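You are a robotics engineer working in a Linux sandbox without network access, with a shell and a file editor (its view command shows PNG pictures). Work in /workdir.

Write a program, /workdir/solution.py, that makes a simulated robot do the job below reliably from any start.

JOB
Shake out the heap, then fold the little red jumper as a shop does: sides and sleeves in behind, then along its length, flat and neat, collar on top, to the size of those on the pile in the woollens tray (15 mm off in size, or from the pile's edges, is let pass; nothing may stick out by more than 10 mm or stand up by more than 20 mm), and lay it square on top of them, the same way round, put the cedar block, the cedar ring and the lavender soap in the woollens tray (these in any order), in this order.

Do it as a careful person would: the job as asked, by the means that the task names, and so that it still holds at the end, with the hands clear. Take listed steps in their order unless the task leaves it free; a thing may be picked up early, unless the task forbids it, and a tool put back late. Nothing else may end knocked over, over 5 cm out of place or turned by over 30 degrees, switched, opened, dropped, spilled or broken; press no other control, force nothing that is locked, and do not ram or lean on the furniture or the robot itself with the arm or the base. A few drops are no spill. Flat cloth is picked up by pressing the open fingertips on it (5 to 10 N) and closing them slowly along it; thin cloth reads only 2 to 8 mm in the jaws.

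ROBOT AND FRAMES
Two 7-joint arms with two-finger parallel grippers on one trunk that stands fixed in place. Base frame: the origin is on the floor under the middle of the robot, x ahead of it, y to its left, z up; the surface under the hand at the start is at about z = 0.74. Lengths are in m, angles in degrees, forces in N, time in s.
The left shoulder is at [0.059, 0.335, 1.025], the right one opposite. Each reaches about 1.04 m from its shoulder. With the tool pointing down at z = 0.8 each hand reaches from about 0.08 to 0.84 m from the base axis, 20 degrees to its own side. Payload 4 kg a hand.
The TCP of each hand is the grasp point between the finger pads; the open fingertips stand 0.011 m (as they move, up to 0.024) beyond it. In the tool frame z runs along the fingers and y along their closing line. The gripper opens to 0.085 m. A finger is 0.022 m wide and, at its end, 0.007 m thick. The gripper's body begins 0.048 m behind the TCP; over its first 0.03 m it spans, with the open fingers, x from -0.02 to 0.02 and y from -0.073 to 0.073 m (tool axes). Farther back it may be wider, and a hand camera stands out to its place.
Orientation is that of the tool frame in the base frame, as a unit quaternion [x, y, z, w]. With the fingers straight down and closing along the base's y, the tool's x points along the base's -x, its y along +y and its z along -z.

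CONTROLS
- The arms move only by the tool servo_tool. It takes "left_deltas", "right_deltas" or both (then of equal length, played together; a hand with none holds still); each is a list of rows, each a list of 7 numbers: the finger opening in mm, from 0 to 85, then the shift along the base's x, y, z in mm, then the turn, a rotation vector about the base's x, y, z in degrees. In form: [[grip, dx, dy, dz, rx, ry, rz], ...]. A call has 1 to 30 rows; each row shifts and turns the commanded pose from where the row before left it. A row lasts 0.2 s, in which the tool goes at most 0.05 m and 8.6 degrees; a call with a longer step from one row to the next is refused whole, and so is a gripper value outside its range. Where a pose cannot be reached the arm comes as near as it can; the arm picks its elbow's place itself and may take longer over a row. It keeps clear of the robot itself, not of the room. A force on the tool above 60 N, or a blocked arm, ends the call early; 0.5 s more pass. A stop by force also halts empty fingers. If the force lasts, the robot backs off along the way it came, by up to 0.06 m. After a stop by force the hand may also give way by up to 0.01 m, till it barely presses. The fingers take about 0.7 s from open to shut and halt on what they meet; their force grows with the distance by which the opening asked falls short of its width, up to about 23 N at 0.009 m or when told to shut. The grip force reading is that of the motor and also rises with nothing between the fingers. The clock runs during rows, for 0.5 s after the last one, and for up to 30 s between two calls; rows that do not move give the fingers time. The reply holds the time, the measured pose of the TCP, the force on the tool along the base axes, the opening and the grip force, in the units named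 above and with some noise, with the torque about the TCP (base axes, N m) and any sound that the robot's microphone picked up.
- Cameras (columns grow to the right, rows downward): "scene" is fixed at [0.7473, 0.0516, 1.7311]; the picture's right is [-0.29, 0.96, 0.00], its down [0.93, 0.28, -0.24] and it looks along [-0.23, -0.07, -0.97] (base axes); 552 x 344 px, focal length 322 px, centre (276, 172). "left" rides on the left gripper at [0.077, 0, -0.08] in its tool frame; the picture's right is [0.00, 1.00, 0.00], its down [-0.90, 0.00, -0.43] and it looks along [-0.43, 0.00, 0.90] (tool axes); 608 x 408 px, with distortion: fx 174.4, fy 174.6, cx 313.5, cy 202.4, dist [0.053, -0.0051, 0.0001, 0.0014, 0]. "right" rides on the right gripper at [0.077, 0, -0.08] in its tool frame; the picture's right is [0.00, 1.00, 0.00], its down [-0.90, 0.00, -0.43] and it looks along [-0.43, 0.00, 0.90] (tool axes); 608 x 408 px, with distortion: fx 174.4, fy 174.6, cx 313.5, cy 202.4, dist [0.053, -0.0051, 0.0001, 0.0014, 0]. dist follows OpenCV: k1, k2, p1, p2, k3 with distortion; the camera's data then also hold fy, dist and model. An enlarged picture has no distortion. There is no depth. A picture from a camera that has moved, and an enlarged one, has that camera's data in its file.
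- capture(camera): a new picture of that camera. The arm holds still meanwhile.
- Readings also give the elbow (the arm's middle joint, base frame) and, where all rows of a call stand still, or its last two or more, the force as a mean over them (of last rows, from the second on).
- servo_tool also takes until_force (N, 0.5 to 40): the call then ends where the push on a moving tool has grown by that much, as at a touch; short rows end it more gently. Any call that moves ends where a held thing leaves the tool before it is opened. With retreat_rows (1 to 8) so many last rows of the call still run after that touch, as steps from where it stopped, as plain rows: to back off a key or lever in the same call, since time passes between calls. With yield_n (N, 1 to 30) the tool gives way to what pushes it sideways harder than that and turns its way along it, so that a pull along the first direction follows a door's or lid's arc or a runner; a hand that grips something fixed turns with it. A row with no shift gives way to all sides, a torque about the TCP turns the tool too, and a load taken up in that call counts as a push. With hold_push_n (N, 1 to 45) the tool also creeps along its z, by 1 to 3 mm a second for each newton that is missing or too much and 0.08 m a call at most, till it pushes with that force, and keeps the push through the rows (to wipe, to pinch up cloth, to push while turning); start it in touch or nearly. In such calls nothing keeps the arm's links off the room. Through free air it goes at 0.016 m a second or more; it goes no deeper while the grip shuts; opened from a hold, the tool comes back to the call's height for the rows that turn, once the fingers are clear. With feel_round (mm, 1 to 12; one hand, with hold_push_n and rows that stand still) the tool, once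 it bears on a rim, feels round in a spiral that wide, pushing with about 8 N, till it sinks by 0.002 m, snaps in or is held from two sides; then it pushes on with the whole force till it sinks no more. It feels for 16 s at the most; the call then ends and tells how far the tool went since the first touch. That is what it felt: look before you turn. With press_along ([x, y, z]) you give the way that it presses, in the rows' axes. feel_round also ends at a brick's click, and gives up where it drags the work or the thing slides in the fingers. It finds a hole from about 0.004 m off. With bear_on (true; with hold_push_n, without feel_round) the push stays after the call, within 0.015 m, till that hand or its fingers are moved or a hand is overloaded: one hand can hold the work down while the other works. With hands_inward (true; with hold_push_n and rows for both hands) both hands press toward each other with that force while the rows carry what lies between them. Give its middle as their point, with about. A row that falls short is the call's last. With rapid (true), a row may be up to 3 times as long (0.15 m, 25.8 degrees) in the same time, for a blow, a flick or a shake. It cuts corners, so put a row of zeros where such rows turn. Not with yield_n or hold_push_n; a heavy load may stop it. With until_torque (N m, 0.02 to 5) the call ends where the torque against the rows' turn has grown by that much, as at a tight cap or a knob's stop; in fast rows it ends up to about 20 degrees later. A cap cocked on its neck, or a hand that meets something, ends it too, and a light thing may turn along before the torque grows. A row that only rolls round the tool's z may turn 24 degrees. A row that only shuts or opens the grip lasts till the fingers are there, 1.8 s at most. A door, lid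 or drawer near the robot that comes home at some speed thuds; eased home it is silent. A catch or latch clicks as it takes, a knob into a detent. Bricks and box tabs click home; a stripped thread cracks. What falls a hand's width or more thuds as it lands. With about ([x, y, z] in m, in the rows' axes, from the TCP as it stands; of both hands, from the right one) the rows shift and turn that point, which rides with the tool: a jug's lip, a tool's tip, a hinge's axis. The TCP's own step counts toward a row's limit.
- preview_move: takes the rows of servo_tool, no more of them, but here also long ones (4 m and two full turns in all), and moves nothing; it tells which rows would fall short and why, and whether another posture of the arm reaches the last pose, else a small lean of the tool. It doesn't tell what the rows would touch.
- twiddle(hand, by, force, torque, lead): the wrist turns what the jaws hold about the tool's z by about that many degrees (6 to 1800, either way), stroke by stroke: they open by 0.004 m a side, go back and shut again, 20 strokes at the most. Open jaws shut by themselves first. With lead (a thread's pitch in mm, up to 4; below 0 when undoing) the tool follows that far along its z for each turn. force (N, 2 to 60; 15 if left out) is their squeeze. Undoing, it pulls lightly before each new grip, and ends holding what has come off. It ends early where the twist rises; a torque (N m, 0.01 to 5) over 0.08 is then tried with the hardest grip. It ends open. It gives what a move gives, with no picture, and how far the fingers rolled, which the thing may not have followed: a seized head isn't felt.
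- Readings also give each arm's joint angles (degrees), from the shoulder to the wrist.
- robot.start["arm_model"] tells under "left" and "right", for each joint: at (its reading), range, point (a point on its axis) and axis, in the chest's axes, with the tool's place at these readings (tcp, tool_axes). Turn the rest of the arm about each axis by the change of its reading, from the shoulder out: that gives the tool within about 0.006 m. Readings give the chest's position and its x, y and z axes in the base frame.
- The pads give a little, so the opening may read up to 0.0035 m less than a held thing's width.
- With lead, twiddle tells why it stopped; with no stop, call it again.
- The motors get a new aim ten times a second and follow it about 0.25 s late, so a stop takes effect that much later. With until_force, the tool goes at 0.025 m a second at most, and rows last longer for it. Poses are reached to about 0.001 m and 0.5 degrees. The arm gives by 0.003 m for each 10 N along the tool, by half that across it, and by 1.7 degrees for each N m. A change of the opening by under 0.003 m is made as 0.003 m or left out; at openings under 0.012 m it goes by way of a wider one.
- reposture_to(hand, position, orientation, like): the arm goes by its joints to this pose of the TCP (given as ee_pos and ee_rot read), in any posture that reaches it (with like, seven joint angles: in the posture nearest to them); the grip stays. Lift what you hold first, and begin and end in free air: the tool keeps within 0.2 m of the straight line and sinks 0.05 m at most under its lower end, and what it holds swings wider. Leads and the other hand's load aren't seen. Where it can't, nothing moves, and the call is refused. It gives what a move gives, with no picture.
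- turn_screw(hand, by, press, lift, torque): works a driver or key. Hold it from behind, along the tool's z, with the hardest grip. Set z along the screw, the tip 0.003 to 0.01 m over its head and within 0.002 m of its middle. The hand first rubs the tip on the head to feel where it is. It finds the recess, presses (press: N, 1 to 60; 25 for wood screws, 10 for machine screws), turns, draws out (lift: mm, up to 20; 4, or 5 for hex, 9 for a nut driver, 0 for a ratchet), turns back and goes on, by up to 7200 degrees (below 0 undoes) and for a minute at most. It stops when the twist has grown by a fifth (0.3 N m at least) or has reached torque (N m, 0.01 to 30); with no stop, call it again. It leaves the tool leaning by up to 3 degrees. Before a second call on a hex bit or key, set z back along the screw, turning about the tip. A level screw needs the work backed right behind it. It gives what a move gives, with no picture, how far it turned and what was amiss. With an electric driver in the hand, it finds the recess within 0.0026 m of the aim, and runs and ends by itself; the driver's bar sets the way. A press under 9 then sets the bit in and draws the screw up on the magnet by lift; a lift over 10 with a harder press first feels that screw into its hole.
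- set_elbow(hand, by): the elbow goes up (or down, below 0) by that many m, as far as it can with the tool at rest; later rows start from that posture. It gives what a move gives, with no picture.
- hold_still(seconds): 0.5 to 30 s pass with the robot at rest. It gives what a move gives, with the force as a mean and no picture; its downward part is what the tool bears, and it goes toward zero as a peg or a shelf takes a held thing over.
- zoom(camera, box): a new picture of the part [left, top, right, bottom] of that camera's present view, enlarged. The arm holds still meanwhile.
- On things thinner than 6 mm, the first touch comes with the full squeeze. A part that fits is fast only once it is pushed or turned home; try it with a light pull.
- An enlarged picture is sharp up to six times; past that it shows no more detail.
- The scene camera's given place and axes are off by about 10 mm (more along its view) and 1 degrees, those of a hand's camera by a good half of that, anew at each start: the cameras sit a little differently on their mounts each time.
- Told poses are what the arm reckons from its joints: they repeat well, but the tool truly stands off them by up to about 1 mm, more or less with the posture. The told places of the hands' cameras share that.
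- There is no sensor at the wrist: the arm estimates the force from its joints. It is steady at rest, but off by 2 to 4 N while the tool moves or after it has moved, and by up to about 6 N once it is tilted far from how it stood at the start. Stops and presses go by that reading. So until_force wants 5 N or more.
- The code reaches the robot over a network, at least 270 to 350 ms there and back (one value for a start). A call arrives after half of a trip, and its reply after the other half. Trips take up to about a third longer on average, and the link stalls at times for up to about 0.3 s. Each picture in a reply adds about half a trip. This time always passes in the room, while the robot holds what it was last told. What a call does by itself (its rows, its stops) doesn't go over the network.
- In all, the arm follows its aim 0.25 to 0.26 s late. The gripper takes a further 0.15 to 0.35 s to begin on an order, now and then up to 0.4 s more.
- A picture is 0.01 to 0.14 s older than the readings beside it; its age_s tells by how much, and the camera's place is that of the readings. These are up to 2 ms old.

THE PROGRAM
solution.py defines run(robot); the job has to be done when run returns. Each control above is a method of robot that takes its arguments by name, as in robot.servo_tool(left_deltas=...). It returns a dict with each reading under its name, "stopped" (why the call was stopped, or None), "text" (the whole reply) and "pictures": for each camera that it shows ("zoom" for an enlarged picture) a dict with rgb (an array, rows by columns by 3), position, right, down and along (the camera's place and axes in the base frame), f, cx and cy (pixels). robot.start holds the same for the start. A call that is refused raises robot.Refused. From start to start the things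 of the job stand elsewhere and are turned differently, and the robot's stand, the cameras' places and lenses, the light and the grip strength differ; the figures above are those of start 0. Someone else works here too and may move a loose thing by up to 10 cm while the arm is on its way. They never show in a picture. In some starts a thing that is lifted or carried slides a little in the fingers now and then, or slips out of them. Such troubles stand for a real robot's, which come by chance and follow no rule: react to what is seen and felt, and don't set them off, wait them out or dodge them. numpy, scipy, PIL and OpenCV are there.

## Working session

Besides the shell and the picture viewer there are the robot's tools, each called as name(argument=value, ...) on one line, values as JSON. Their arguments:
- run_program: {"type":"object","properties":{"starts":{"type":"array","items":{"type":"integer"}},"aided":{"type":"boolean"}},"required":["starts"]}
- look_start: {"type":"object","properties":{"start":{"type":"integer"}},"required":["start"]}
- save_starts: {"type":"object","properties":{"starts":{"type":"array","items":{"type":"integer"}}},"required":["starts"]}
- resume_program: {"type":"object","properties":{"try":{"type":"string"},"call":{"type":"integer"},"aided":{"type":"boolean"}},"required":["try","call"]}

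Start 0 reads:
time_s: 0.0
left_ee_pos: [0.4858, 0.2436, 1.0751]
left_ee_rot: [0.0, 1.0, 0.0, 0.0]
left_wrist_force: [0.0, 0.0, 0.0]
left_wrist_torque: [0.0, 0.0, 0.0]
left_width: 0.0851
left_finger_force: 0.1
left_joint angles: [-8.5, 19.5, -28.7, 80.0, 9.3, 82.9, 160.0]
left_elbow: [0.195, 0.3561, 1.4231]
right_ee_pos: [0.493, -0.2289, 1.0114]
right_ee_rot: [0.001, 1.0, 0.0, 0.0]
right_wrist_force: [0.0, 0.0, 0.0]
right_wrist_torque: [0.0, 0.0, 0.0]
right_width: 0.0851
right_finger_force: 0.0
right_joint angles: [-24.8, 33.1, -62.8, 86.5, 29.7, 78.6, 139.8]
right_elbow: [0.261, -0.4318, 1.3799]
chest position: [0.0001, 0.0002, 1.0248]
chest axes: [[1.0, 0.0004, 0.0], [-0.0004, 1.0, 0.0], [0.0, 0.0, 1.0]]
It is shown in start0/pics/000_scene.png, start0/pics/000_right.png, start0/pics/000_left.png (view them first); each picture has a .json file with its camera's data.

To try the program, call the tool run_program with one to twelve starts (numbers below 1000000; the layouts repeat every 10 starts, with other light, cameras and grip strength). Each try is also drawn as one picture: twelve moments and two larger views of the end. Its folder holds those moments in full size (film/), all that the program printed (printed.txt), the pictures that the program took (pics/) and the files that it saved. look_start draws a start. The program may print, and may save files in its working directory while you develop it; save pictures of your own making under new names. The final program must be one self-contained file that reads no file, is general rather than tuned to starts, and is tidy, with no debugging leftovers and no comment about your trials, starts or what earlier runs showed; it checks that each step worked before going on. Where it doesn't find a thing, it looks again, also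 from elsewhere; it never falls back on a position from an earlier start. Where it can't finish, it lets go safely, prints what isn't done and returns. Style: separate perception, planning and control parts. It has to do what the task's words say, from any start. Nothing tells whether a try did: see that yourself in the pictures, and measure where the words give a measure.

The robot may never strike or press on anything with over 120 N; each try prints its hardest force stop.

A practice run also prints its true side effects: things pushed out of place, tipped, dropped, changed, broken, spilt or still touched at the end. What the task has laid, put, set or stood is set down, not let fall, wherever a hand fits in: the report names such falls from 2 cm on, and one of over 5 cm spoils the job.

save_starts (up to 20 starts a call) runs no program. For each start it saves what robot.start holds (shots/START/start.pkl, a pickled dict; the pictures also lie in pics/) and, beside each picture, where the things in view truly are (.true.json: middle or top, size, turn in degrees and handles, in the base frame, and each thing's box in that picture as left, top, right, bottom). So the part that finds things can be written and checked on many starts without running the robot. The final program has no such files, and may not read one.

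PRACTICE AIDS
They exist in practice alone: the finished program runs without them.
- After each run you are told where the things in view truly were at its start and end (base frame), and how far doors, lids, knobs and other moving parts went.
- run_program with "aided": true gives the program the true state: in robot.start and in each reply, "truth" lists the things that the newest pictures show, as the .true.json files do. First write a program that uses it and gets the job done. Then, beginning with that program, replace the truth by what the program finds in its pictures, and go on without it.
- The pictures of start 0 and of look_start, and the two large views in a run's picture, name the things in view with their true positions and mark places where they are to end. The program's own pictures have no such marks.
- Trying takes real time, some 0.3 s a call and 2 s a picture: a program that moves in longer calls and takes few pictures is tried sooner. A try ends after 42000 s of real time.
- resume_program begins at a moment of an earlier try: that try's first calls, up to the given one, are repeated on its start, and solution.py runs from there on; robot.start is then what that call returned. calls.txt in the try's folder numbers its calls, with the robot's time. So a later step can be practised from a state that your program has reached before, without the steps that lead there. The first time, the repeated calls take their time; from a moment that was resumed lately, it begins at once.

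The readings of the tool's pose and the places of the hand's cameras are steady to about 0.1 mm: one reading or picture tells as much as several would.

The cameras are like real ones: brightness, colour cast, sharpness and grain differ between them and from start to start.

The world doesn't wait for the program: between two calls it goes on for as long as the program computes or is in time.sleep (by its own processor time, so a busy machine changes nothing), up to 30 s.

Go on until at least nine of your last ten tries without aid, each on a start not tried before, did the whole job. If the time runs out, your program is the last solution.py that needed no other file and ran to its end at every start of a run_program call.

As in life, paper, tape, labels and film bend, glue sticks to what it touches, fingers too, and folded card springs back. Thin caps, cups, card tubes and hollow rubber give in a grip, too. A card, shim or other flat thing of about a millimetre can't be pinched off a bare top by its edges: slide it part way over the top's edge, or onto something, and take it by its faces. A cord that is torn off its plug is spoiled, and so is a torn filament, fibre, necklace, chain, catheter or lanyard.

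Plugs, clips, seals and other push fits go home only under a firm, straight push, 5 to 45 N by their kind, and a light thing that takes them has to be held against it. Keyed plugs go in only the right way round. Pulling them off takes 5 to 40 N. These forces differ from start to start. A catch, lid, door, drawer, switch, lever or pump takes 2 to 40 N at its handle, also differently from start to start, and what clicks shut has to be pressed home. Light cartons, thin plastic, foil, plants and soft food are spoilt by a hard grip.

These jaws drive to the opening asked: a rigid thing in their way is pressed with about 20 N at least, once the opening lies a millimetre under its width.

```bash
cd /workdir; ls -laR . | head -50; cat start0/pics/*.json; nproc; free -g; python3 -V; python3 -c "import cv2, scipy, numpy; print(cv2.__version__, scipy.__version__, numpy.__version__)"
```

```text
.:
total 16
drwxr-xr-x  4 agent agent 4096 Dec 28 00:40 .
drwxr-xr-x 22 root  root  4096 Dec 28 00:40 ..
drwxr-xr-x  2 agent agent 4096 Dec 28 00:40 pics
drwxr-xr-x  3 agent agent 4096 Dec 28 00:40 start0

./pics:
total 8
drwxr-xr-x 2 agent agent 4096 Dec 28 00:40 .
drwxr-xr-x 4 agent agent 4096 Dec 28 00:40 ..

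./start0:
total 12
drwxr-xr-x 3 agent agent 4096 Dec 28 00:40 .
drwxr-xr-x 4 agent agent 4096 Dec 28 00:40 ..
drwxr-xr-x 2 agent agent 4096 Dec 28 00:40 pics

./start0/pics:
total 992
drwxr-xr-x 2 agent agent   4096 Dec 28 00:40 .
drwxr-xr-x 3 agent agent   4096 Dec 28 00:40 ..
-rw-r--r-- 1 agent agent    273 Jan  1  1970 000_left.json
-rw-r--r-- 1 agent agent 366691 Jan  1  1970 000_left.png
-rw-r--r-- 1 agent agent    275 Jan  1  1970 000_right.json
-rw-r--r-- 1 agent agent 338756 Jan  1  1970 000_right.png
-rw-r--r-- 1 agent agent    197 Jan  1  1970 000_scene.json
-rw-r--r-- 1 agent agent 285139 Jan  1  1970 000_scene.png
{"position": [0.4092, 0.2432, 1.1553], "right": [0.0002, 1.0, -0.0013], "down": [0.9028, 0.0004, 0.4301], "along": [0.4301, -0.0012, -0.9028], "f": 174.4, "cx": 313.5, "cy": 202.4, "fy": 174.6, "dist": [0.053, -0.0051, 0.0001, 0.0014, 0], "model": "radial", "age_s": 0.022}{"position": [0.4158, -0.2283, 1.0917], "right": [0.0021, 1.0, -0.0011], "down": [0.9031, -0.0015, 0.4294], "along": [0.4294, -0.0019, -0.9031], "f": 174.4, "cx": 313.5, "cy": 202.4, "fy": 174.6, "dist": [0.053, -0.0051, 0.0001, 0.0014, 0], "model": "radial", "age_s": 0.049}{"position": [0.7473, 0.0516, 1.7311], "right": [-0.2866, 0.958, 0.0], "down": [0.9297, 0.2782, -0.2413], "along": [-0.2312, -0.0692, -0.9704], "f": 322.0, "cx": 276.0, "cy": 172.0, "age_s": 0.077}2
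               total        used        free      shared  buff/cache   available
Mem:               3           0           3           0           0           3
Swap:              0           0           0
Python 3.13.15
4.12.0 1.16.1 2.3.5
```

View /workdir/start0/pics/000_scene.png

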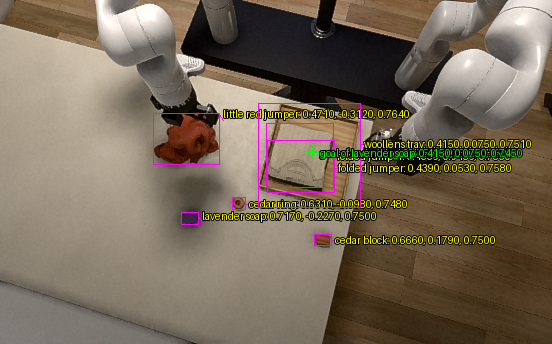

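View /workdir/start0/pics/000_left.png

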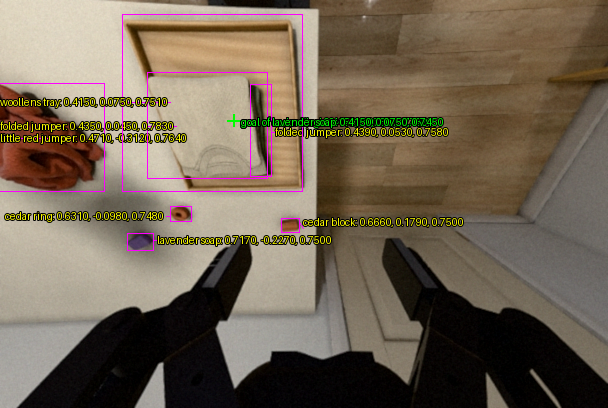

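View /workdir/start0/pics/000_right.png

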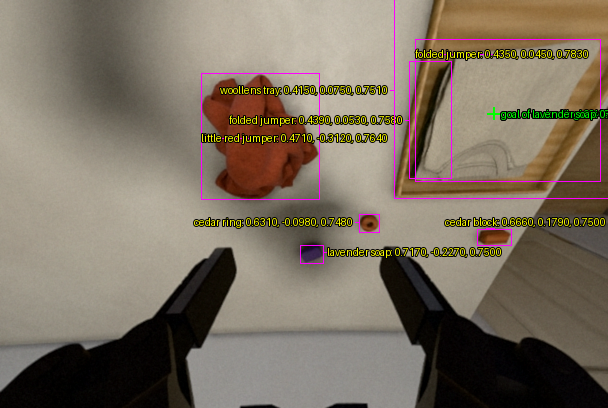

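save_starts(starts=[0,1,2,3,4,5,6,7,8,9,10,11,12,13,14,15,16,17,18,19])

```text
shots/0: start.pkl, pics/000_scene.true.json, pics/000_right.true.json, pics/000_left.true.json
shots/1: start.pkl, pics/000_scene.true.json, pics/000_right.true.json, pics/000_left.true.json
shots/2: start.pkl, pics/000_scene.true.json, pics/000_right.true.json, pics/000_left.true.json
shots/3: start.pkl, pics/000_scene.true.json, pics/000_right.true.json, pics/000_left.true.json
shots/4: start.pkl, pics/000_scene.true.json, pics/000_right.true.json, pics/000_left.true.json
shots/5: start.pkl, pics/000_scene.true.json, pics/000_right.true.json, pics/000_left.true.json
shots/6: start.pkl, pics/000_scene.true.json, pics/000_right.true.json, pics/000_left.true.json
shots/7: start.pkl, pics/000_scene.true.json, pics/000_right.true.json, pics/000_left.true.json
shots/8: start.pkl, pics/000_scene.true.json, pics/000_right.true.json, pics/000_left.true.json
shots/9: start.pkl, pics/000_scene.true.json, pics/000_right.true.json, pics/000_left.true.json
shots/10: start.pkl, pics/000_scene.true.json, pics/000_right.true.json, pics/000_left.true.json
shots/11: start.pkl, pics/000_scene.true.json, pics/000_right.true.json, pics/000_left.true.json
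shots/12: start.pkl, pics/000_scene.true.json, pics/000_right.true.json, pics/000_left.true.json
shots/13: start.pkl, pics/000_scene.true.json, pics/000_right.true.json, pics/000_left.true.json
shots/14: start.pkl, pics/000_scene.true.json, pics/000_right.true.json, pics/000_left.true.json
shots/15: start.pkl, pics/000_scene.true.json, pics/000_right.true.json, pics/000_left.true.json
shots/16: start.pkl, pics/000_scene.true.json, pics/000_right.true.json, pics/000_left.true.json
shots/17: start.pkl, pics/000_scene.true.json, pics/000_right.true.json, pics/000_left.true.json
shots/18: start.pkl, pics/000_scene.true.json, pics/000_right.true.json, pics/000_left.true.json
shots/19: start.pkl, pics/000_scene.true.json, pics/000_right.true.json, pics/000_left.true.json
```

```bash
cd /workdir; ls -R shots/0; cat shots/0/pics/000_scene.true.json; echo; python3 -c "
import pickle
s=pickle.load(open('shots/0/start.pkl','rb'))
for k,v in s.items():
    if k=='pictures':
        for c,p in v.items(): print(c,{a:(b.shape if hasattr(b,'shape') else b) for a,b in p.items()})
    else: print(k,':',v)
"
```

```text
shots/0:
pics
start.pkl

shots/0/pics:
000_left.json
000_left.png
000_left.true.json
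000_right.json
000_right.png
000_right.true.json
000_scene.json
000_scene.png
000_scene.true.json
{"time_s": 0.0, "things": [{"name": "little red jumper", "centre": [0.471, -0.312, 0.764], "corners": [[0.374, -0.371, 0.742], [0.549, -0.41, 0.742], [0.545, -0.265, 0.743], [0.426, -0.243, 0.753]], "top_z": 0.828, "own_corners": [[0.484, -0.216, 0.745], [0.559, -0.398, 0.743], [0.496, -0.355, 0.748], [0.416, -0.318, 0.743]], "lies_open": 0.2, "neck": [0.537, -0.288, 0.741], "box": [153, 113, 219, 164]}, {"name": "cedar block", "centre": [0.666, 0.179, 0.75], "size": [0.045, 0.028, 0.02], "yaw": -82.0, "tilt": 0, "foot_top_z": [0.74, 0.76], "box": [314, 234, 331, 245]}, {"name": "woollens tray", "top": [0.415, 0.075, 0.745], "size": [0.258, 0.278], "yaw": -88.0}, {"name": "cedar ring", "centre": [0.631, -0.098, 0.748], "size": [0.038, 0.036, 0.017], "yaw": 74.0, "tilt": 0, "foot_top_z": [0.74, 0.757], "box": [232, 197, 245, 209]}, {"name": "lavender soap", "centre": [0.717, -0.227, 0.75], "size": [0.05, 0.032, 0.02], "yaw": -65.0, "tilt": 0, "foot_top_z": [0.74, 0.76], "box": [181, 212, 198, 224]}, {"name": "folded jumper", "centre": [0.435, 0.045, 0.783], "size": [0.184, 0.183, 0.026], "yaw": -87.0, "tilt": 0, "foot_top_z": [0.771, 0.796], "box": [266, 123, 333, 187]}, {"name": "folded jumper", "centre": [0.439, 0.053, 0.758], "size": [0.184, 0.183, 0.026], "yaw": -90.0, "tilt": 0, "foot_top_z": [0.744, 0.772], "box": [267, 140, 334, 192]}, {"name": "woollens tray", "centre": [0.415, 0.075, 0.751], "size": [0.27, 0.29, 0.022], "yaw": -88.0, "tilt": 0, "foot_top_z": [0.74, 0.762], "box": [258, 103, 360, 207]}]}
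stopped : None
text : time_s: 0.0
left_ee_pos: [0.4858, 0.2436, 1.0751]
left_ee_rot: [0.0, 1.0, 0.0, 0.0]
left_wrist_force: [0.0, 0.0, 0.0]
left_wrist_torque: [0.0, 0.0, 0.0]
left_width: 0.0851
left_finger_force: 0.1
left_joint angles: [-8.5, 19.5, -28.7, 80.0, 9.3, 82.9, 160.0]
left_elbow: [0.195, 0.3561, 1.4231]
right_ee_pos: [0.493, -0.2289, 1.0114]
right_ee_rot: [0.001, 1.0, 0.0, 0.0]
right_wrist_force: [0.0, 0.0, 0.0]
right_wrist_torque: [0.0, 0.0, 0.0]
right_width: 0.0851
right_finger_force: 0.0
right_joint angles: [-24.8, 33.1, -62.8, 86.5, 29.7, 78.6, 139.8]
right_elbow: [0.261, -0.4318, 1.3799]
chest position: [0.0001, 0.0002, 1.0248]
chest axes: [[1.0, 0.0004, 0.0], [-0.0004, 1.0, 0.0], [0.0, 0.0, 1.0]]
time_s : 0.0
left_ee_pos : [0.4858, 0.2436, 1.0751]
left_ee_rot : [0.0, 1.0, 0.0, 0.0]
left_wrist_force : [0.0, 0.0, 0.0]
left_wrist_torque : [0.0, 0.0, 0.0]
left_width : 0.0851
left_finger_force : 0.1
left_joint angles : [-8.5, 19.5, -28.7, 80.0, 9.3, 82.9, 160.0]
left_elbow : [0.195, 0.3561, 1.4231]
right_ee_pos : [0.493, -0.2289, 1.0114]
right_ee_rot : [0.001, 1.0, 0.0, 0.0]
right_wrist_force : [0.0, 0.0, 0.0]
right_wrist_torque : [0.0, 0.0, 0.0]
right_width : 0.0851
right_finger_force : 0.0
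right_joint angles : [-24.8, 33.1, -62.8, 86.5, 29.7, 78.6, 139.8]
right_elbow : [0.261, -0.4318, 1.3799]
chest position : [0.0001, 0.0002, 1.0248]
chest axes : [[1.0, 0.0004, 0.0], [-0.0004, 1.0, 0.0], [0.0, 0.0, 1.0]]
scene {'position': (3,), 'right': (3,), 'down': (3,), 'along': (3,), 'f': 322.0, 'cx': 276.0, 'cy': 172.0, 'age_s': 0.077, 'rgb': (344, 552, 3)}
right {'position': (3,), 'right': (3,), 'down': (3,), 'along': (3,), 'f': 174.4, 'cx': 313.5, 'cy': 202.4, 'fy': 174.6, 'dist': (5,), 'model': 'radial', 'age_s': 0.049, 'rgb': (408, 608, 3)}
left {'position': (3,), 'right': (3,), 'down': (3,), 'along': (3,), 'f': 174.4, 'cx': 313.5, 'cy': 202.4, 'fy': 174.6, 'dist': (5,), 'model': 'radial', 'age_s': 0.022, 'rgb': (408, 608, 3)}
arm_model : {'left': {'at': [-8.49, 19.47, -28.74, 79.98, 9.28, 82.89, 159.97], 'range': [[-175.0, 175.0], [-126.0, 126.0], [-175.0, 175.0], [2.0, 145.0], [-175.0, 175.0], [-117.0, 117.0], [-175.0, 175.0]], 'point': [[0.06, 0.33, -0.1284], [0.0592, 0.3353, 0.0], [0.1276, 0.352, 0.1984], [0.1949, 0.3564, 0.3977], [0.3872, 0.2797, 0.373], [0.4859, 0.2435, 0.3599], [0.4859, 0.2433, 0.1924]], 'axis': [[0.0, 0.0, -1.0], [-0.1477, 0.989, 0.0], [0.3296, 0.0492, 0.9428], [0.3189, 0.9342, -0.1602], [0.9324, -0.3395, -0.1237], [0.3421, 0.9397, -0.0002], [0.0, -0.0002, -1.0]], 'slides': [False, False, False, False, False, False, False], 'tcp': [0.4859, 0.2433, 0.0504], 'tool_axes': [[-1.0, -0.0004, 0.0], [-0.0004, 1.0, -0.0002], [0.0, -0.0002, -1.0]]}, 'right': {'at': [-24.78, 33.15, -62.78, 86.48, 29.73, 78.59, 139.79], 'range': [[-175.0, 175.0], [-126.0, 126.0], [-175.0, 175.0], [2.0, 145.0], [-175.0, 175.0], [-117.0, 117.0], [-175.0, 175.0]], 'point': [[0.06, -0.33, -0.1284], [0.0577, -0.3349, 0.0], [0.1595, -0.3889, 0.1761], [0.2609, -0.4324, 0.3554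], [0.414, -0.2961, 0.3172], [0.4933, -0.2291, 0.2962], [0.4931, -0.229, 0.1287]], 'axis': [[0.0, 0.0, 1.0], [0.4191, 0.908, 0.0], [-0.4965, 0.2291, -0.8373], [-0.4844, 0.7273, 0.4862], [-0.7495, -0.6317, 0.1983], [-0.6444, 0.7647, 0.0002], [0.0005, 0.0001, 1.0]], 'slides': [False, False, False, False, False, False, False], 'tcp': [0.493, -0.229, -0.0133], 'tool_axes': [[-1.0, 0.0015, 0.0005], [0.0015, 1.0, -0.0001], [-0.0005, -0.0001, -1.0]]}}
```

```bash
cd /workdir; mkdir -p dev; python3 -c "
import pickle, numpy as np, cv2
for a,rng in enumerate([range(0,10),range(10,20)]):
    ims=[]
    for i in rng:
        s=pickle.load(open(f'shots/{i}/start.pkl','rb'))
        im=s['pictures']['scene']['rgb'][:,:,::-1].copy()
        im=cv2.resize(im,(552,344))
        cv2.putText(im,str(i),(5,20),0,0.7,(0,255,0),2)
        ims.append(im)
    ims+= [np.zeros_like(ims[0])]*2
    cv2.imwrite(f'dev/m{a}.png',np.vstack([np.hstack(ims[k:k+3]) for k in range(0,12,3)]))
"
```

```text
(no output)
```

View /workdir/dev/m0.png

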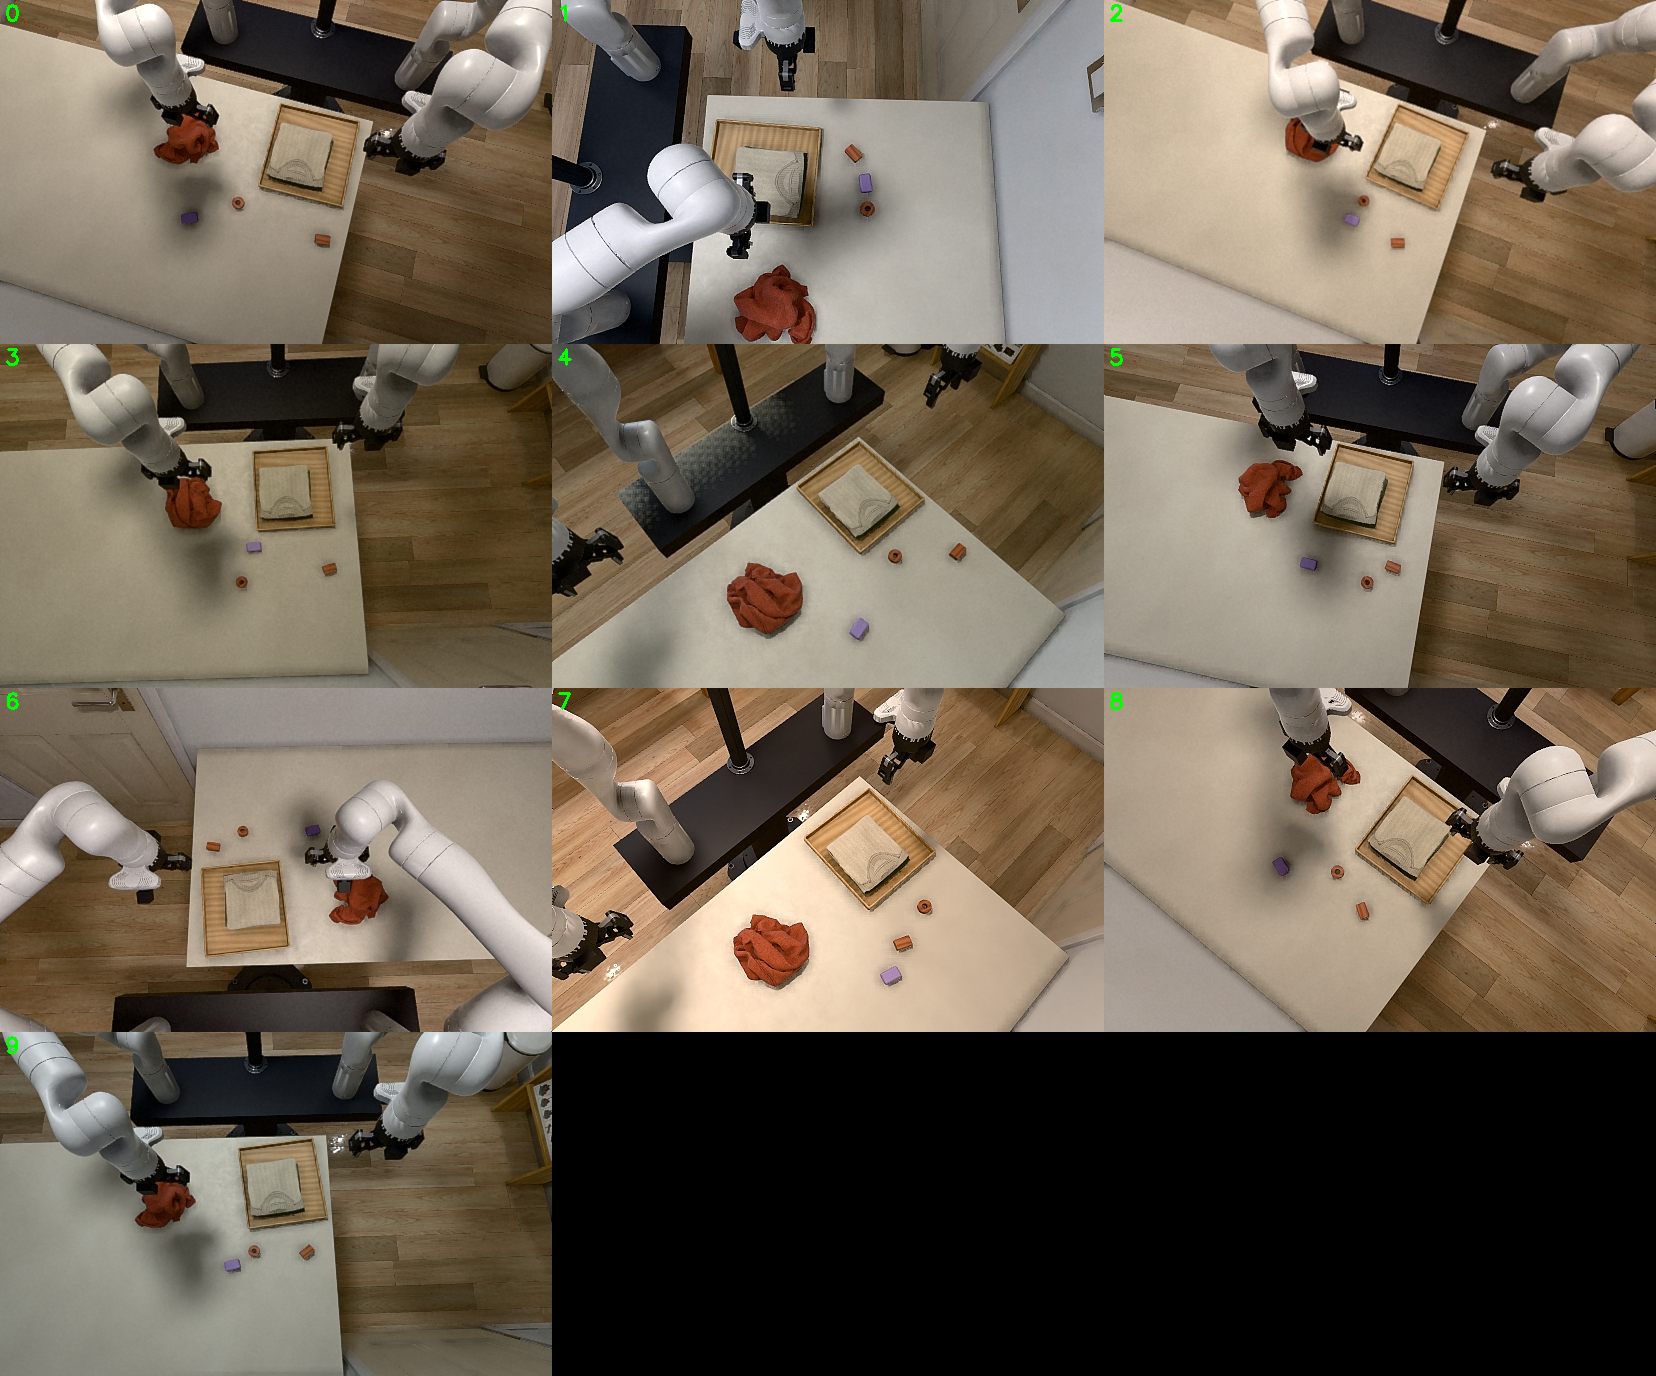

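View /workdir/dev/m1.png

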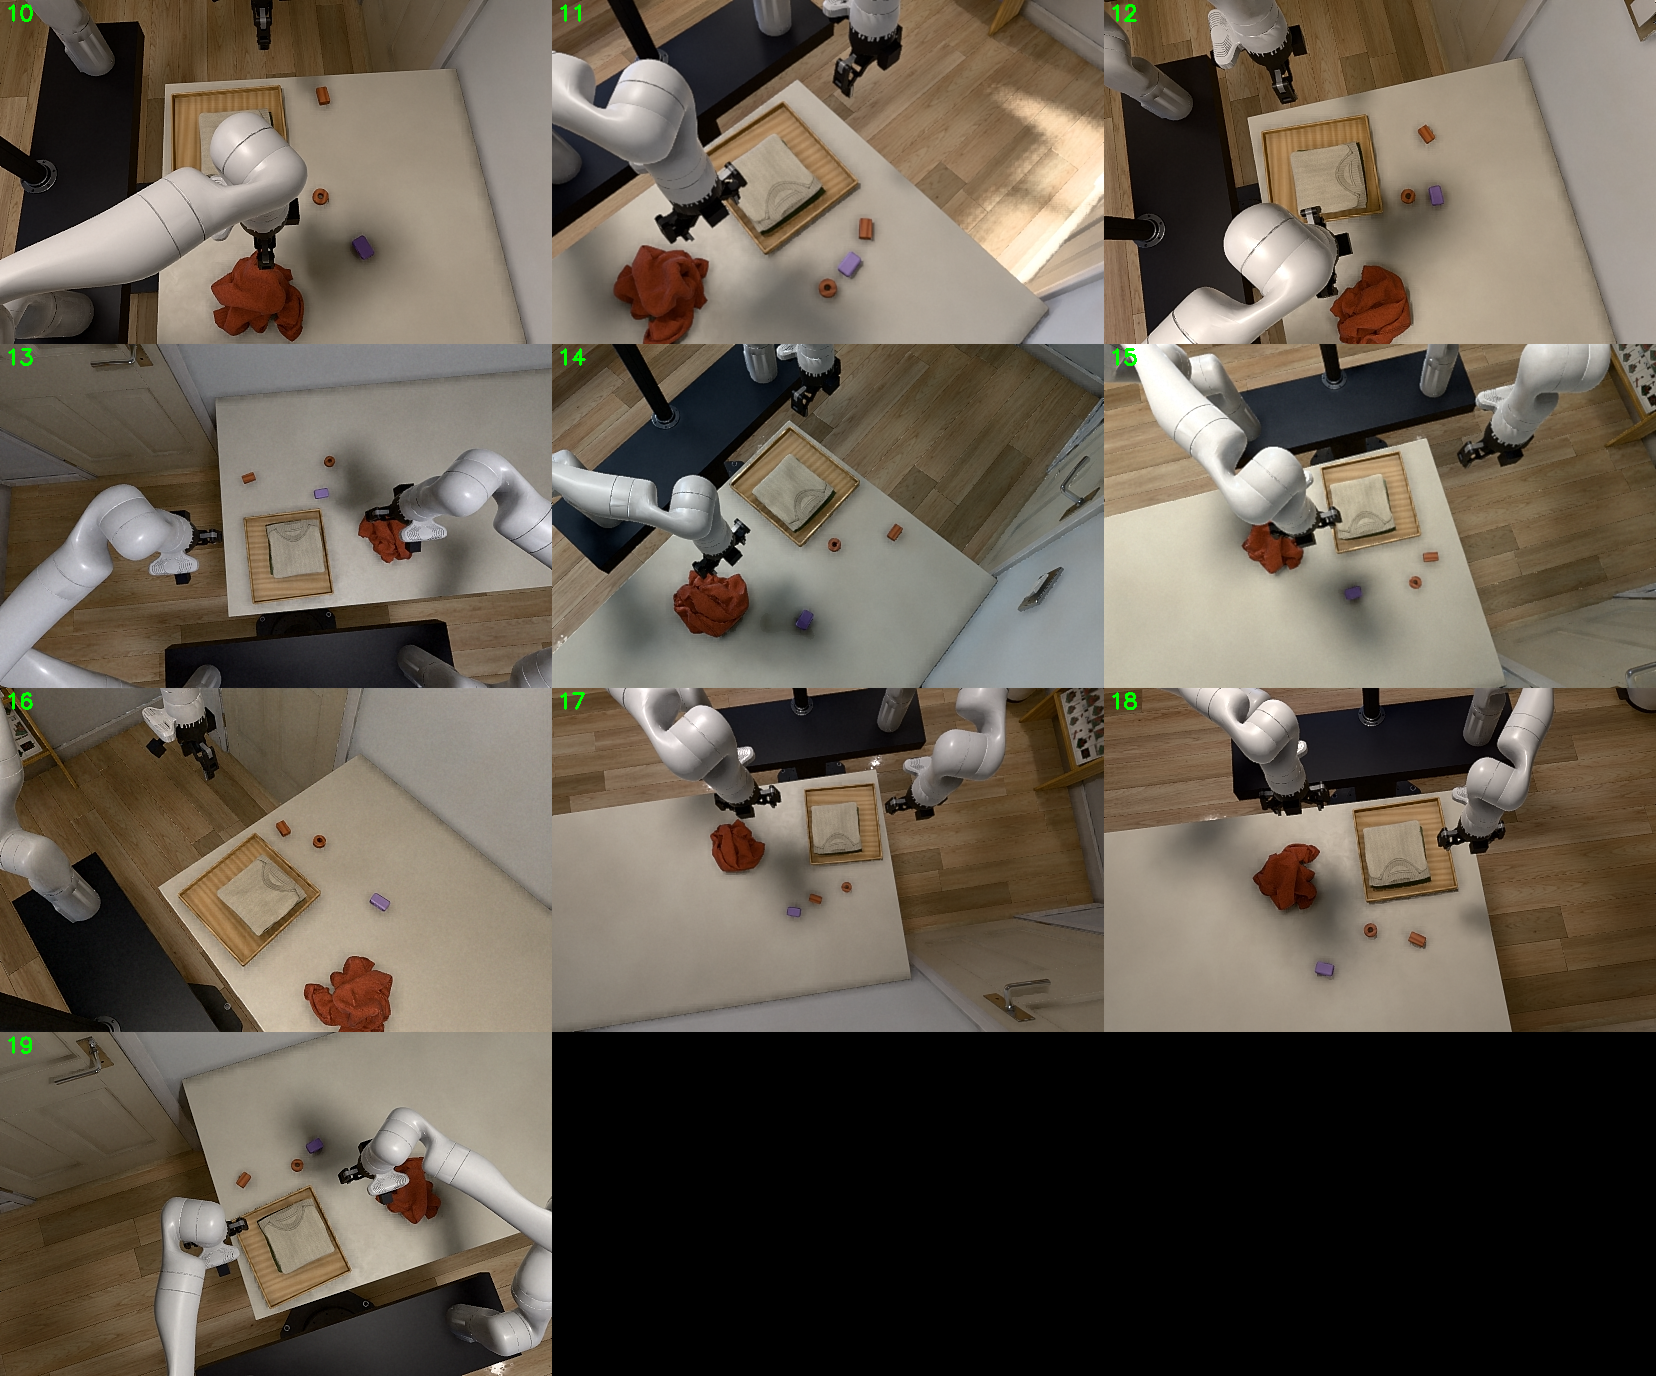

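```bash
cd /workdir; python3 -c "
import json,pickle
for i in range(20):
    t=json.load(open(f'shots/{i}/pics/000_scene.true.json'))
    s=pickle.load(open(f'shots/{i}/start.pkl','rb'))
    print('---',i,s['left_ee_pos'],s['right_ee_pos'],s['chest position'],s['pictures']['scene']['position'],s['pictures']['scene']['along'],s['pictures']['scene']['f'],s['pictures']['scene']['rgb'].shape, s['pictures']['left']['f'])
    if i<11:
      for x in t['things']:
        x.pop('box',None); x.pop('tilt',None)
        print('   ',*[v for k,v in x.items()])
"
```

```text
--- 0 [0.4858, 0.2436, 1.0751] [0.493, -0.2289, 1.0114] [0.0001, 0.0002, 1.0248] [0.7473 0.0516 1.7311] [-0.2312 -0.0692 -0.9704] 322.0 (344, 552, 3) 174.4
    little red jumper [0.471, -0.312, 0.764] [[0.374, -0.371, 0.742], [0.549, -0.41, 0.742], [0.545, -0.265, 0.743], [0.426, -0.243, 0.753]] 0.828 [[0.484, -0.216, 0.745], [0.559, -0.398, 0.743], [0.496, -0.355, 0.748], [0.416, -0.318, 0.743]] 0.2 [0.537, -0.288, 0.741]
    cedar block [0.666, 0.179, 0.75] [0.045, 0.028, 0.02] -82.0 [0.74, 0.76]
    woollens tray [0.415, 0.075, 0.745] [0.258, 0.278] -88.0
    cedar ring [0.631, -0.098, 0.748] [0.038, 0.036, 0.017] 74.0 [0.74, 0.757]
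    lavender soap [0.717, -0.227, 0.75] [0.05, 0.032, 0.02] -65.0 [0.74, 0.76]
    folded jumper [0.435, 0.045, 0.783] [0.184, 0.183, 0.026] -87.0 [0.771, 0.796]
    folded jumper [0.439, 0.053, 0.758] [0.184, 0.183, 0.026] -90.0 [0.744, 0.772]
    woollens tray [0.415, 0.075, 0.751] [0.27, 0.29, 0.022] -88.0 [0.74, 0.762]
--- 1 [0.5072, 0.1955, 1.0262] [0.4421, -0.1263, 1.0443] [-0.0001, 0.0002, 1.0248] [ 0.5806 -0.1915  1.7644] [-0.005   0.2195 -0.9756] 391.9 (344, 552, 3) 174.4
    little red jumper [0.471, -0.312, 0.764] [[0.374, -0.371, 0.742], [0.549, -0.41, 0.742], [0.545, -0.265, 0.743], [0.426, -0.243, 0.753]] 0.828 [[0.484, -0.216, 0.745], [0.559, -0.398, 0.743], [0.496, -0.355, 0.748], [0.416, -0.318, 0.743]] 0.2 [0.537, -0.288, 0.741]
    cedar block [0.66, 0.085, 0.75] [0.045, 0.028, 0.02] -47.0 [0.74, 0.76]
    woollens tray [0.418, 0.028, 0.745] [0.258, 0.278] -93.0
    cedar ring [0.698, -0.065, 0.748] [0.038, 0.036, 0.017] 66.0 [0.74, 0.757]
    lavender soap [0.693, 0.004, 0.75] [0.05, 0.032, 0.02] -81.0 [0.74, 0.76]
    folded jumper [0.435, -0.004, 0.783] [0.184, 0.183, 0.026] -92.0 [0.771, 0.796]
    folded jumper [0.444, 0.004, 0.758] [0.184, 0.183, 0.026] -95.0 [0.744, 0.772]
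    woollens tray [0.418, 0.028, 0.751] [0.27, 0.29, 0.022] -93.0 [0.74, 0.762]
--- 2 [0.4694, 0.2743, 1.0702] [0.5174, -0.166, 1.0264] [0.0001, 0.0002, 1.0246] [0.6755 0.0178 1.7497] [-0.1454 -0.0526 -0.988 ] 301.6 (344, 552, 3) 174.4
    little red jumper [0.464, -0.33, 0.763] [[0.37, -0.298, 0.764], [0.485, -0.415, 0.747], [0.56, -0.353, 0.764], [0.475, -0.214, 0.746]] 0.81 [[0.377, -0.369, 0.742], [0.375, -0.301, 0.743], [0.463, -0.256, 0.753], [0.527, -0.364, 0.745]] 0.2 [0.486, -0.276, 0.742]
    cedar block [0.716, 0.087, 0.75] [0.045, 0.028, 0.02] -68.0 [0.74, 0.76]
    woollens tray [0.417, 0.051, 0.745] [0.258, 0.278] -93.0
    cedar ring [0.626, -0.067, 0.748] [0.038, 0.036, 0.017] 59.0 [0.74, 0.757]
    lavender soap [0.699, -0.081, 0.75] [0.05, 0.032, 0.02] -91.0 [0.74, 0.76]
    folded jumper [0.434, 0.019, 0.783] [0.184, 0.183, 0.026] -92.0 [0.771, 0.796]
    folded jumper [0.443, 0.027, 0.758] [0.184, 0.183, 0.026] -95.0 [0.744, 0.772]
    woollens tray [0.417, 0.051, 0.751] [0.27, 0.29, 0.022] -93.0 [0.74, 0.762]
--- 3 [0.4201, 0.1864, 1.0762] [0.4862, -0.2433, 1.064] [-0.0001, -0.0001, 1.0247] [ 0.707  -0.0137  1.753 ] [-0.1812  0.003  -0.9834] 297.3 (344, 552, 3) 174.4
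    little red jumper [0.464, -0.33, 0.763] [[0.37, -0.298, 0.764], [0.485, -0.415, 0.747], [0.56, -0.353, 0.764], [0.475, -0.214, 0.746]] 0.81 [[0.377, -0.369, 0.742], [0.375, -0.301, 0.743], [0.463, -0.256, 0.753], [0.527, -0.364, 0.745]] 0.2 [0.486, -0.276, 0.742]
    cedar block [0.713, 0.145, 0.75] [0.045, 0.028, 0.02] -75.0 [0.74, 0.76]
    woollens tray [0.429, 0.034, 0.745] [0.258, 0.278] -88.0
    cedar ring [0.747, -0.148, 0.748] [0.038, 0.036, 0.017] 127.0 [0.74, 0.757]
    lavender soap [0.632, -0.105, 0.75] [0.05, 0.032, 0.02] -85.0 [0.74, 0.76]
    folded jumper [0.449, 0.005, 0.783] [0.184, 0.183, 0.026] -87.0 [0.771, 0.796]
    folded jumper [0.453, 0.013, 0.758] [0.184, 0.183, 0.026] -90.0 [0.744, 0.772]
    woollens tray [0.429, 0.034, 0.751] [0.27, 0.29, 0.022] -88.0 [0.74, 0.762]
--- 4 [0.46, 0.289, 1.0718] [0.3263, -0.5542, 1.0763] [0.0, -0.0, 1.0247] [ 0.7705 -0.3909  1.767 ] [-0.3425  0.304  -0.889 ] 387.3 (344, 552, 3) 174.4
    little red jumper [0.464, -0.33, 0.763] [[0.37, -0.298, 0.764], [0.485, -0.415, 0.747], [0.56, -0.353, 0.764], [0.475, -0.214, 0.746]] 0.81 [[0.377, -0.369, 0.742], [0.375, -0.301, 0.743], [0.463, -0.256, 0.753], [0.527, -0.364, 0.745]] 0.2 [0.486, -0.276, 0.742]
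    cedar block [0.733, 0.167, 0.75] [0.045, 0.028, 0.02] -85.0 [0.74, 0.76]
    woollens tray [0.412, 0.092, 0.745] [0.258, 0.278] -91.0
    cedar ring [0.624, 0.024, 0.748] [0.038, 0.036, 0.017] 102.0 [0.74, 0.757]
    lavender soap [0.7, -0.191, 0.75] [0.05, 0.032, 0.02] -79.0 [0.74, 0.76]
    folded jumper [0.43, 0.061, 0.783] [0.184, 0.183, 0.026] -89.0 [0.771, 0.796]
    folded jumper [0.437, 0.069, 0.758] [0.184, 0.183, 0.026] -92.0 [0.744, 0.772]
    woollens tray [0.412, 0.092, 0.751] [0.27, 0.29, 0.022] -91.0 [0.74, 0.762]
--- 5 [0.4698, 0.2734, 1.0572] [0.4423, -0.1265, 1.0697] [-0.0, 0.0001, 1.0248] [0.7423 0.0874 1.7264] [-0.2563 -0.0483 -0.9654] 308.5 (344, 552, 3) 174.4
    little red jumper [0.459, -0.318, 0.764] [[0.385, -0.365, 0.743], [0.504, -0.387, 0.753], [0.556, -0.259, 0.742], [0.381, -0.219, 0.742]] 0.828 [[0.446, -0.414, 0.745], [0.371, -0.232, 0.743], [0.435, -0.275, 0.748], [0.514, -0.312, 0.743]] 0.2 [0.393, -0.342, 0.741]
    cedar block [0.636, 0.142, 0.75] [0.045, 0.028, 0.02] -99.0 [0.74, 0.76]
    woollens tray [0.413, 0.005, 0.745] [0.258, 0.278] -93.0
    cedar ring [0.697, 0.074, 0.748] [0.038, 0.036, 0.017] 53.0 [0.74, 0.757]
    lavender soap [0.679, -0.115, 0.75] [0.05, 0.032, 0.02] -91.0 [0.74, 0.76]
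    folded jumper [0.431, -0.026, 0.783] [0.184, 0.183, 0.026] -91.0 [0.771, 0.796]
    folded jumper [0.438, -0.018, 0.758] [0.184, 0.183, 0.026] -94.0 [0.744, 0.772]
    woollens tray [0.413, 0.005, 0.751] [0.27, 0.29, 0.022] -93.0 [0.74, 0.762]
--- 6 [0.4942, 0.2257, 1.0374] [0.5111, -0.1844, 0.9987] [-0.0001, -0.0001, 1.0247] [ 0.3173 -0.0324  1.7448] [ 0.2501 -0.0058 -0.9682] 295.2 (344, 552, 3) 174.4
    little red jumper [0.459, -0.318, 0.764] [[0.385, -0.365, 0.743], [0.504, -0.387, 0.753], [0.556, -0.259, 0.742], [0.381, -0.219, 0.742]] 0.828 [[0.446, -0.414, 0.745], [0.371, -0.232, 0.743], [0.435, -0.275, 0.748], [0.514, -0.312, 0.743]] 0.2 [0.393, -0.342, 0.741]
    cedar block [0.639, 0.173, 0.75] [0.045, 0.028, 0.02] -99.0 [0.74, 0.76]
    woollens tray [0.429, 0.065, 0.745] [0.258, 0.278] -85.0
    cedar ring [0.694, 0.071, 0.748] [0.038, 0.036, 0.017] 86.0 [0.74, 0.757]
    lavender soap [0.692, -0.176, 0.75] [0.05, 0.032, 0.02] -76.0 [0.74, 0.76]
    folded jumper [0.451, 0.037, 0.783] [0.184, 0.183, 0.026] -84.0 [0.771, 0.796]
    folded jumper [0.453, 0.049, 0.758] [0.184, 0.183, 0.026] -86.0 [0.744, 0.772]
    woollens tray [0.429, 0.065, 0.751] [0.27, 0.29, 0.022] -85.0 [0.74, 0.762]
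--- 7 [0.4326, 0.1569, 1.0625] [0.3194, -0.5631, 1.0498] [0.0, 0.0, 1.0249] [ 0.7057 -0.3428  1.8181] [-0.2724  0.2605 -0.9262] 401.3 (344, 552, 3) 174.4
    little red jumper [0.464, -0.33, 0.763] [[0.37, -0.298, 0.764], [0.485, -0.415, 0.747], [0.56, -0.353, 0.764], [0.475, -0.214, 0.746]] 0.81 [[0.377, -0.369, 0.742], [0.375, -0.301, 0.743], [0.463, -0.256, 0.753], [0.527, -0.364, 0.745]] 0.2 [0.486, -0.276, 0.742]
    cedar block [0.706, -0.055, 0.75] [0.045, 0.028, 0.02] -114.0 [0.74, 0.76]
    woollens tray [0.442, 0.087, 0.745] [0.258, 0.278] -93.0
    cedar ring [0.68, 0.065, 0.748] [0.038, 0.036, 0.017] 74.0 [0.74, 0.757]
    lavender soap [0.741, -0.14, 0.75] [0.05, 0.032, 0.02] -107.0 [0.74, 0.76]
    folded jumper [0.459, 0.056, 0.783] [0.184, 0.183, 0.026] -92.0 [0.771, 0.796]
    folded jumper [0.468, 0.063, 0.758] [0.184, 0.183, 0.026] -95.0 [0.744, 0.772]
    woollens tray [0.442, 0.087, 0.751] [0.27, 0.29, 0.022] -93.0 [0.74, 0.762]
--- 8 [0.4394, 0.1322, 1.0737] [0.4928, -0.2298, 1.0621] [0.0002, -0.0, 1.0248] [0.6688 0.0304 1.7605] [-0.1004 -0.078  -0.9919] 342.0 (344, 552, 3) 174.4
    little red jumper [0.459, -0.317, 0.764] [[0.386, -0.365, 0.743], [0.504, -0.387, 0.753], [0.556, -0.259, 0.742], [0.382, -0.219, 0.742]] 0.828 [[0.446, -0.414, 0.745], [0.371, -0.232, 0.743], [0.435, -0.275, 0.748], [0.514, -0.312, 0.743]] 0.2 [0.393, -0.341, 0.741]
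    cedar block [0.69, 0.035, 0.75] [0.045, 0.028, 0.02] -121.0 [0.74, 0.76]
    woollens tray [0.418, 0.036, 0.745] [0.258, 0.278] -89.0
    cedar ring [0.648, -0.092, 0.748] [0.038, 0.036, 0.017] 117.0 [0.74, 0.757]
    lavender soap [0.737, -0.231, 0.75] [0.05, 0.032, 0.02] -110.0 [0.74, 0.76]
    folded jumper [0.438, 0.006, 0.783] [0.184, 0.183, 0.026] -87.0 [0.771, 0.796]
    folded jumper [0.443, 0.015, 0.758] [0.184, 0.183, 0.026] -90.0 [0.744, 0.772]
    woollens tray [0.418, 0.036, 0.751] [0.27, 0.29, 0.022] -89.0 [0.74, 0.762]
--- 9 [0.4581, 0.2928, 1.0956] [0.4962, -0.2221, 1.0178] [-0.0001, 0.0, 1.0247] [0.7216 0.0441 1.7304] [-0.2214  0.0095 -0.9751] 303.6 (344, 552, 3) 174.4
    little red jumper [0.471, -0.312, 0.764] [[0.374, -0.371, 0.742], [0.549, -0.41, 0.742], [0.545, -0.265, 0.743], [0.426, -0.243, 0.753]] 0.828 [[0.484, -0.216, 0.745], [0.559, -0.398, 0.743], [0.496, -0.355, 0.748], [0.416, -0.318, 0.743]] 0.2 [0.537, -0.288, 0.741]
    cedar block [0.661, 0.156, 0.75] [0.045, 0.028, 0.02] -52.0 [0.74, 0.76]
    woollens tray [0.422, 0.082, 0.745] [0.258, 0.278] -83.0
    cedar ring [0.654, -0.016, 0.748] [0.038, 0.036, 0.017] 75.0 [0.74, 0.757]
    lavender soap [0.697, -0.087, 0.75] [0.05, 0.032, 0.02] -78.0 [0.74, 0.76]
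    folded jumper [0.445, 0.054, 0.783] [0.184, 0.183, 0.026] -82.0 [0.771, 0.796]
    folded jumper [0.447, 0.069, 0.758] [0.184, 0.183, 0.026] -85.0 [0.744, 0.772]
    woollens tray [0.422, 0.082, 0.751] [0.27, 0.29, 0.022] -83.0 [0.74, 0.762]
--- 10 [0.5132, 0.1789, 1.0333] [0.4936, -0.2266, 1.0054] [0.0, -0.0001, 1.0248] [ 0.5007 -0.3833  1.71  ] [ 0.0234  0.3812 -0.9242] 415.2 (344, 552, 3) 174.4
    little red jumper [0.471, -0.312, 0.764] [[0.374, -0.371, 0.742], [0.549, -0.41, 0.742], [0.545, -0.265, 0.743], [0.426, -0.243, 0.753]] 0.828 [[0.484, -0.216, 0.745], [0.559, -0.398, 0.743], [0.496, -0.355, 0.748], [0.416, -0.318, 0.743]] 0.2 [0.537, -0.288, 0.741]
    cedar block [0.666, 0.179, 0.75] [0.045, 0.028, 0.02] -82.0 [0.74, 0.76]
    woollens tray [0.415, 0.075, 0.745] [0.258, 0.278] -88.0
    cedar ring [0.631, -0.098, 0.748] [0.038, 0.036, 0.017] 74.0 [0.74, 0.757]
    lavender soap [0.717, -0.227, 0.75] [0.05, 0.032, 0.02] -65.0 [0.74, 0.76]
    folded jumper [0.435, 0.045, 0.783] [0.184, 0.183, 0.026] -87.0 [0.771, 0.796]
    folded jumper [0.439, 0.053, 0.758] [0.184, 0.183, 0.026] -90.0 [0.744, 0.772]
    woollens tray [0.415, 0.075, 0.751] [0.27, 0.29, 0.022] -88.0 [0.74, 0.762]
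--- 11 [0.5027, 0.2066, 1.0356] [0.5182, -0.1636, 1.0119] [-0.0002, 0.0, 1.0248] [ 0.8203 -0.1971  1.7029] [-0.3161  0.2977 -0.9008] 457.0 (344, 552, 3) 174.4
--- 12 [0.4271, 0.1704, 1.0886] [0.4302, -0.1619, 1.0704] [-0.0, 0.0, 1.0246] [ 0.5216 -0.1864  1.7742] [ 0.0447  0.1936 -0.9801] 384.5 (344, 552, 3) 174.4
--- 13 [0.4738, 0.2667, 1.0384] [0.4941, -0.2271, 1.0063] [-0.0001, -0.0001, 1.0247] [0.3966 0.0776 1.7488] [ 0.1693 -0.0182 -0.9854] 288.3 (344, 552, 3) 174.4
--- 14 [0.4216, 0.1842, 1.1041] [0.4982, -0.2176, 1.0114] [-0.0001, -0.0, 1.0248] [ 0.8382 -0.2837  2.0576] [-0.2231  0.2644 -0.9382] 472.6 (344, 552, 3) 174.4
--- 15 [0.4749, 0.2643, 1.0823] [0.5216, -0.1525, 1.0369] [-0.0, 0.0002, 1.0247] [ 0.6916 -0.0376  1.7481] [-0.2049  0.056  -0.9772] 327.2 (344, 552, 3) 174.4
--- 16 [0.4657, 0.2796, 1.0659] [0.3292, -0.5509, 1.0657] [-0.0, -0.0001, 1.0248] [ 0.2064 -0.3238  1.7653] [ 0.3073  0.3697 -0.8768] 398.6 (344, 552, 3) 174.4
--- 17 [0.4831, 0.2488, 1.0232] [0.4312, -0.1595, 1.0735] [-0.0, 0.0, 1.0247] [ 0.6465 -0.0083  1.7511] [-0.0823  0.0111 -0.9965] 269.2 (344, 552, 3) 174.4
--- 18 [0.5197, 0.1576, 1.0391] [0.4059, -0.2165, 1.1004] [0.0002, 0.0, 1.0248] [ 0.8523 -0.0978  2.0815] [-0.2939  0.0359 -0.9552] 472.6 (344, 552, 3) 174.4
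--- 19 [0.4831, 0.2483, 1.058] [0.5245, -0.141, 1.0059] [0.0002, -0.0001, 1.0251] [0.3509 0.1365 2.0948] [ 0.1486 -0.0467 -0.9878] 441.4 (344, 552, 3) 174.4
```

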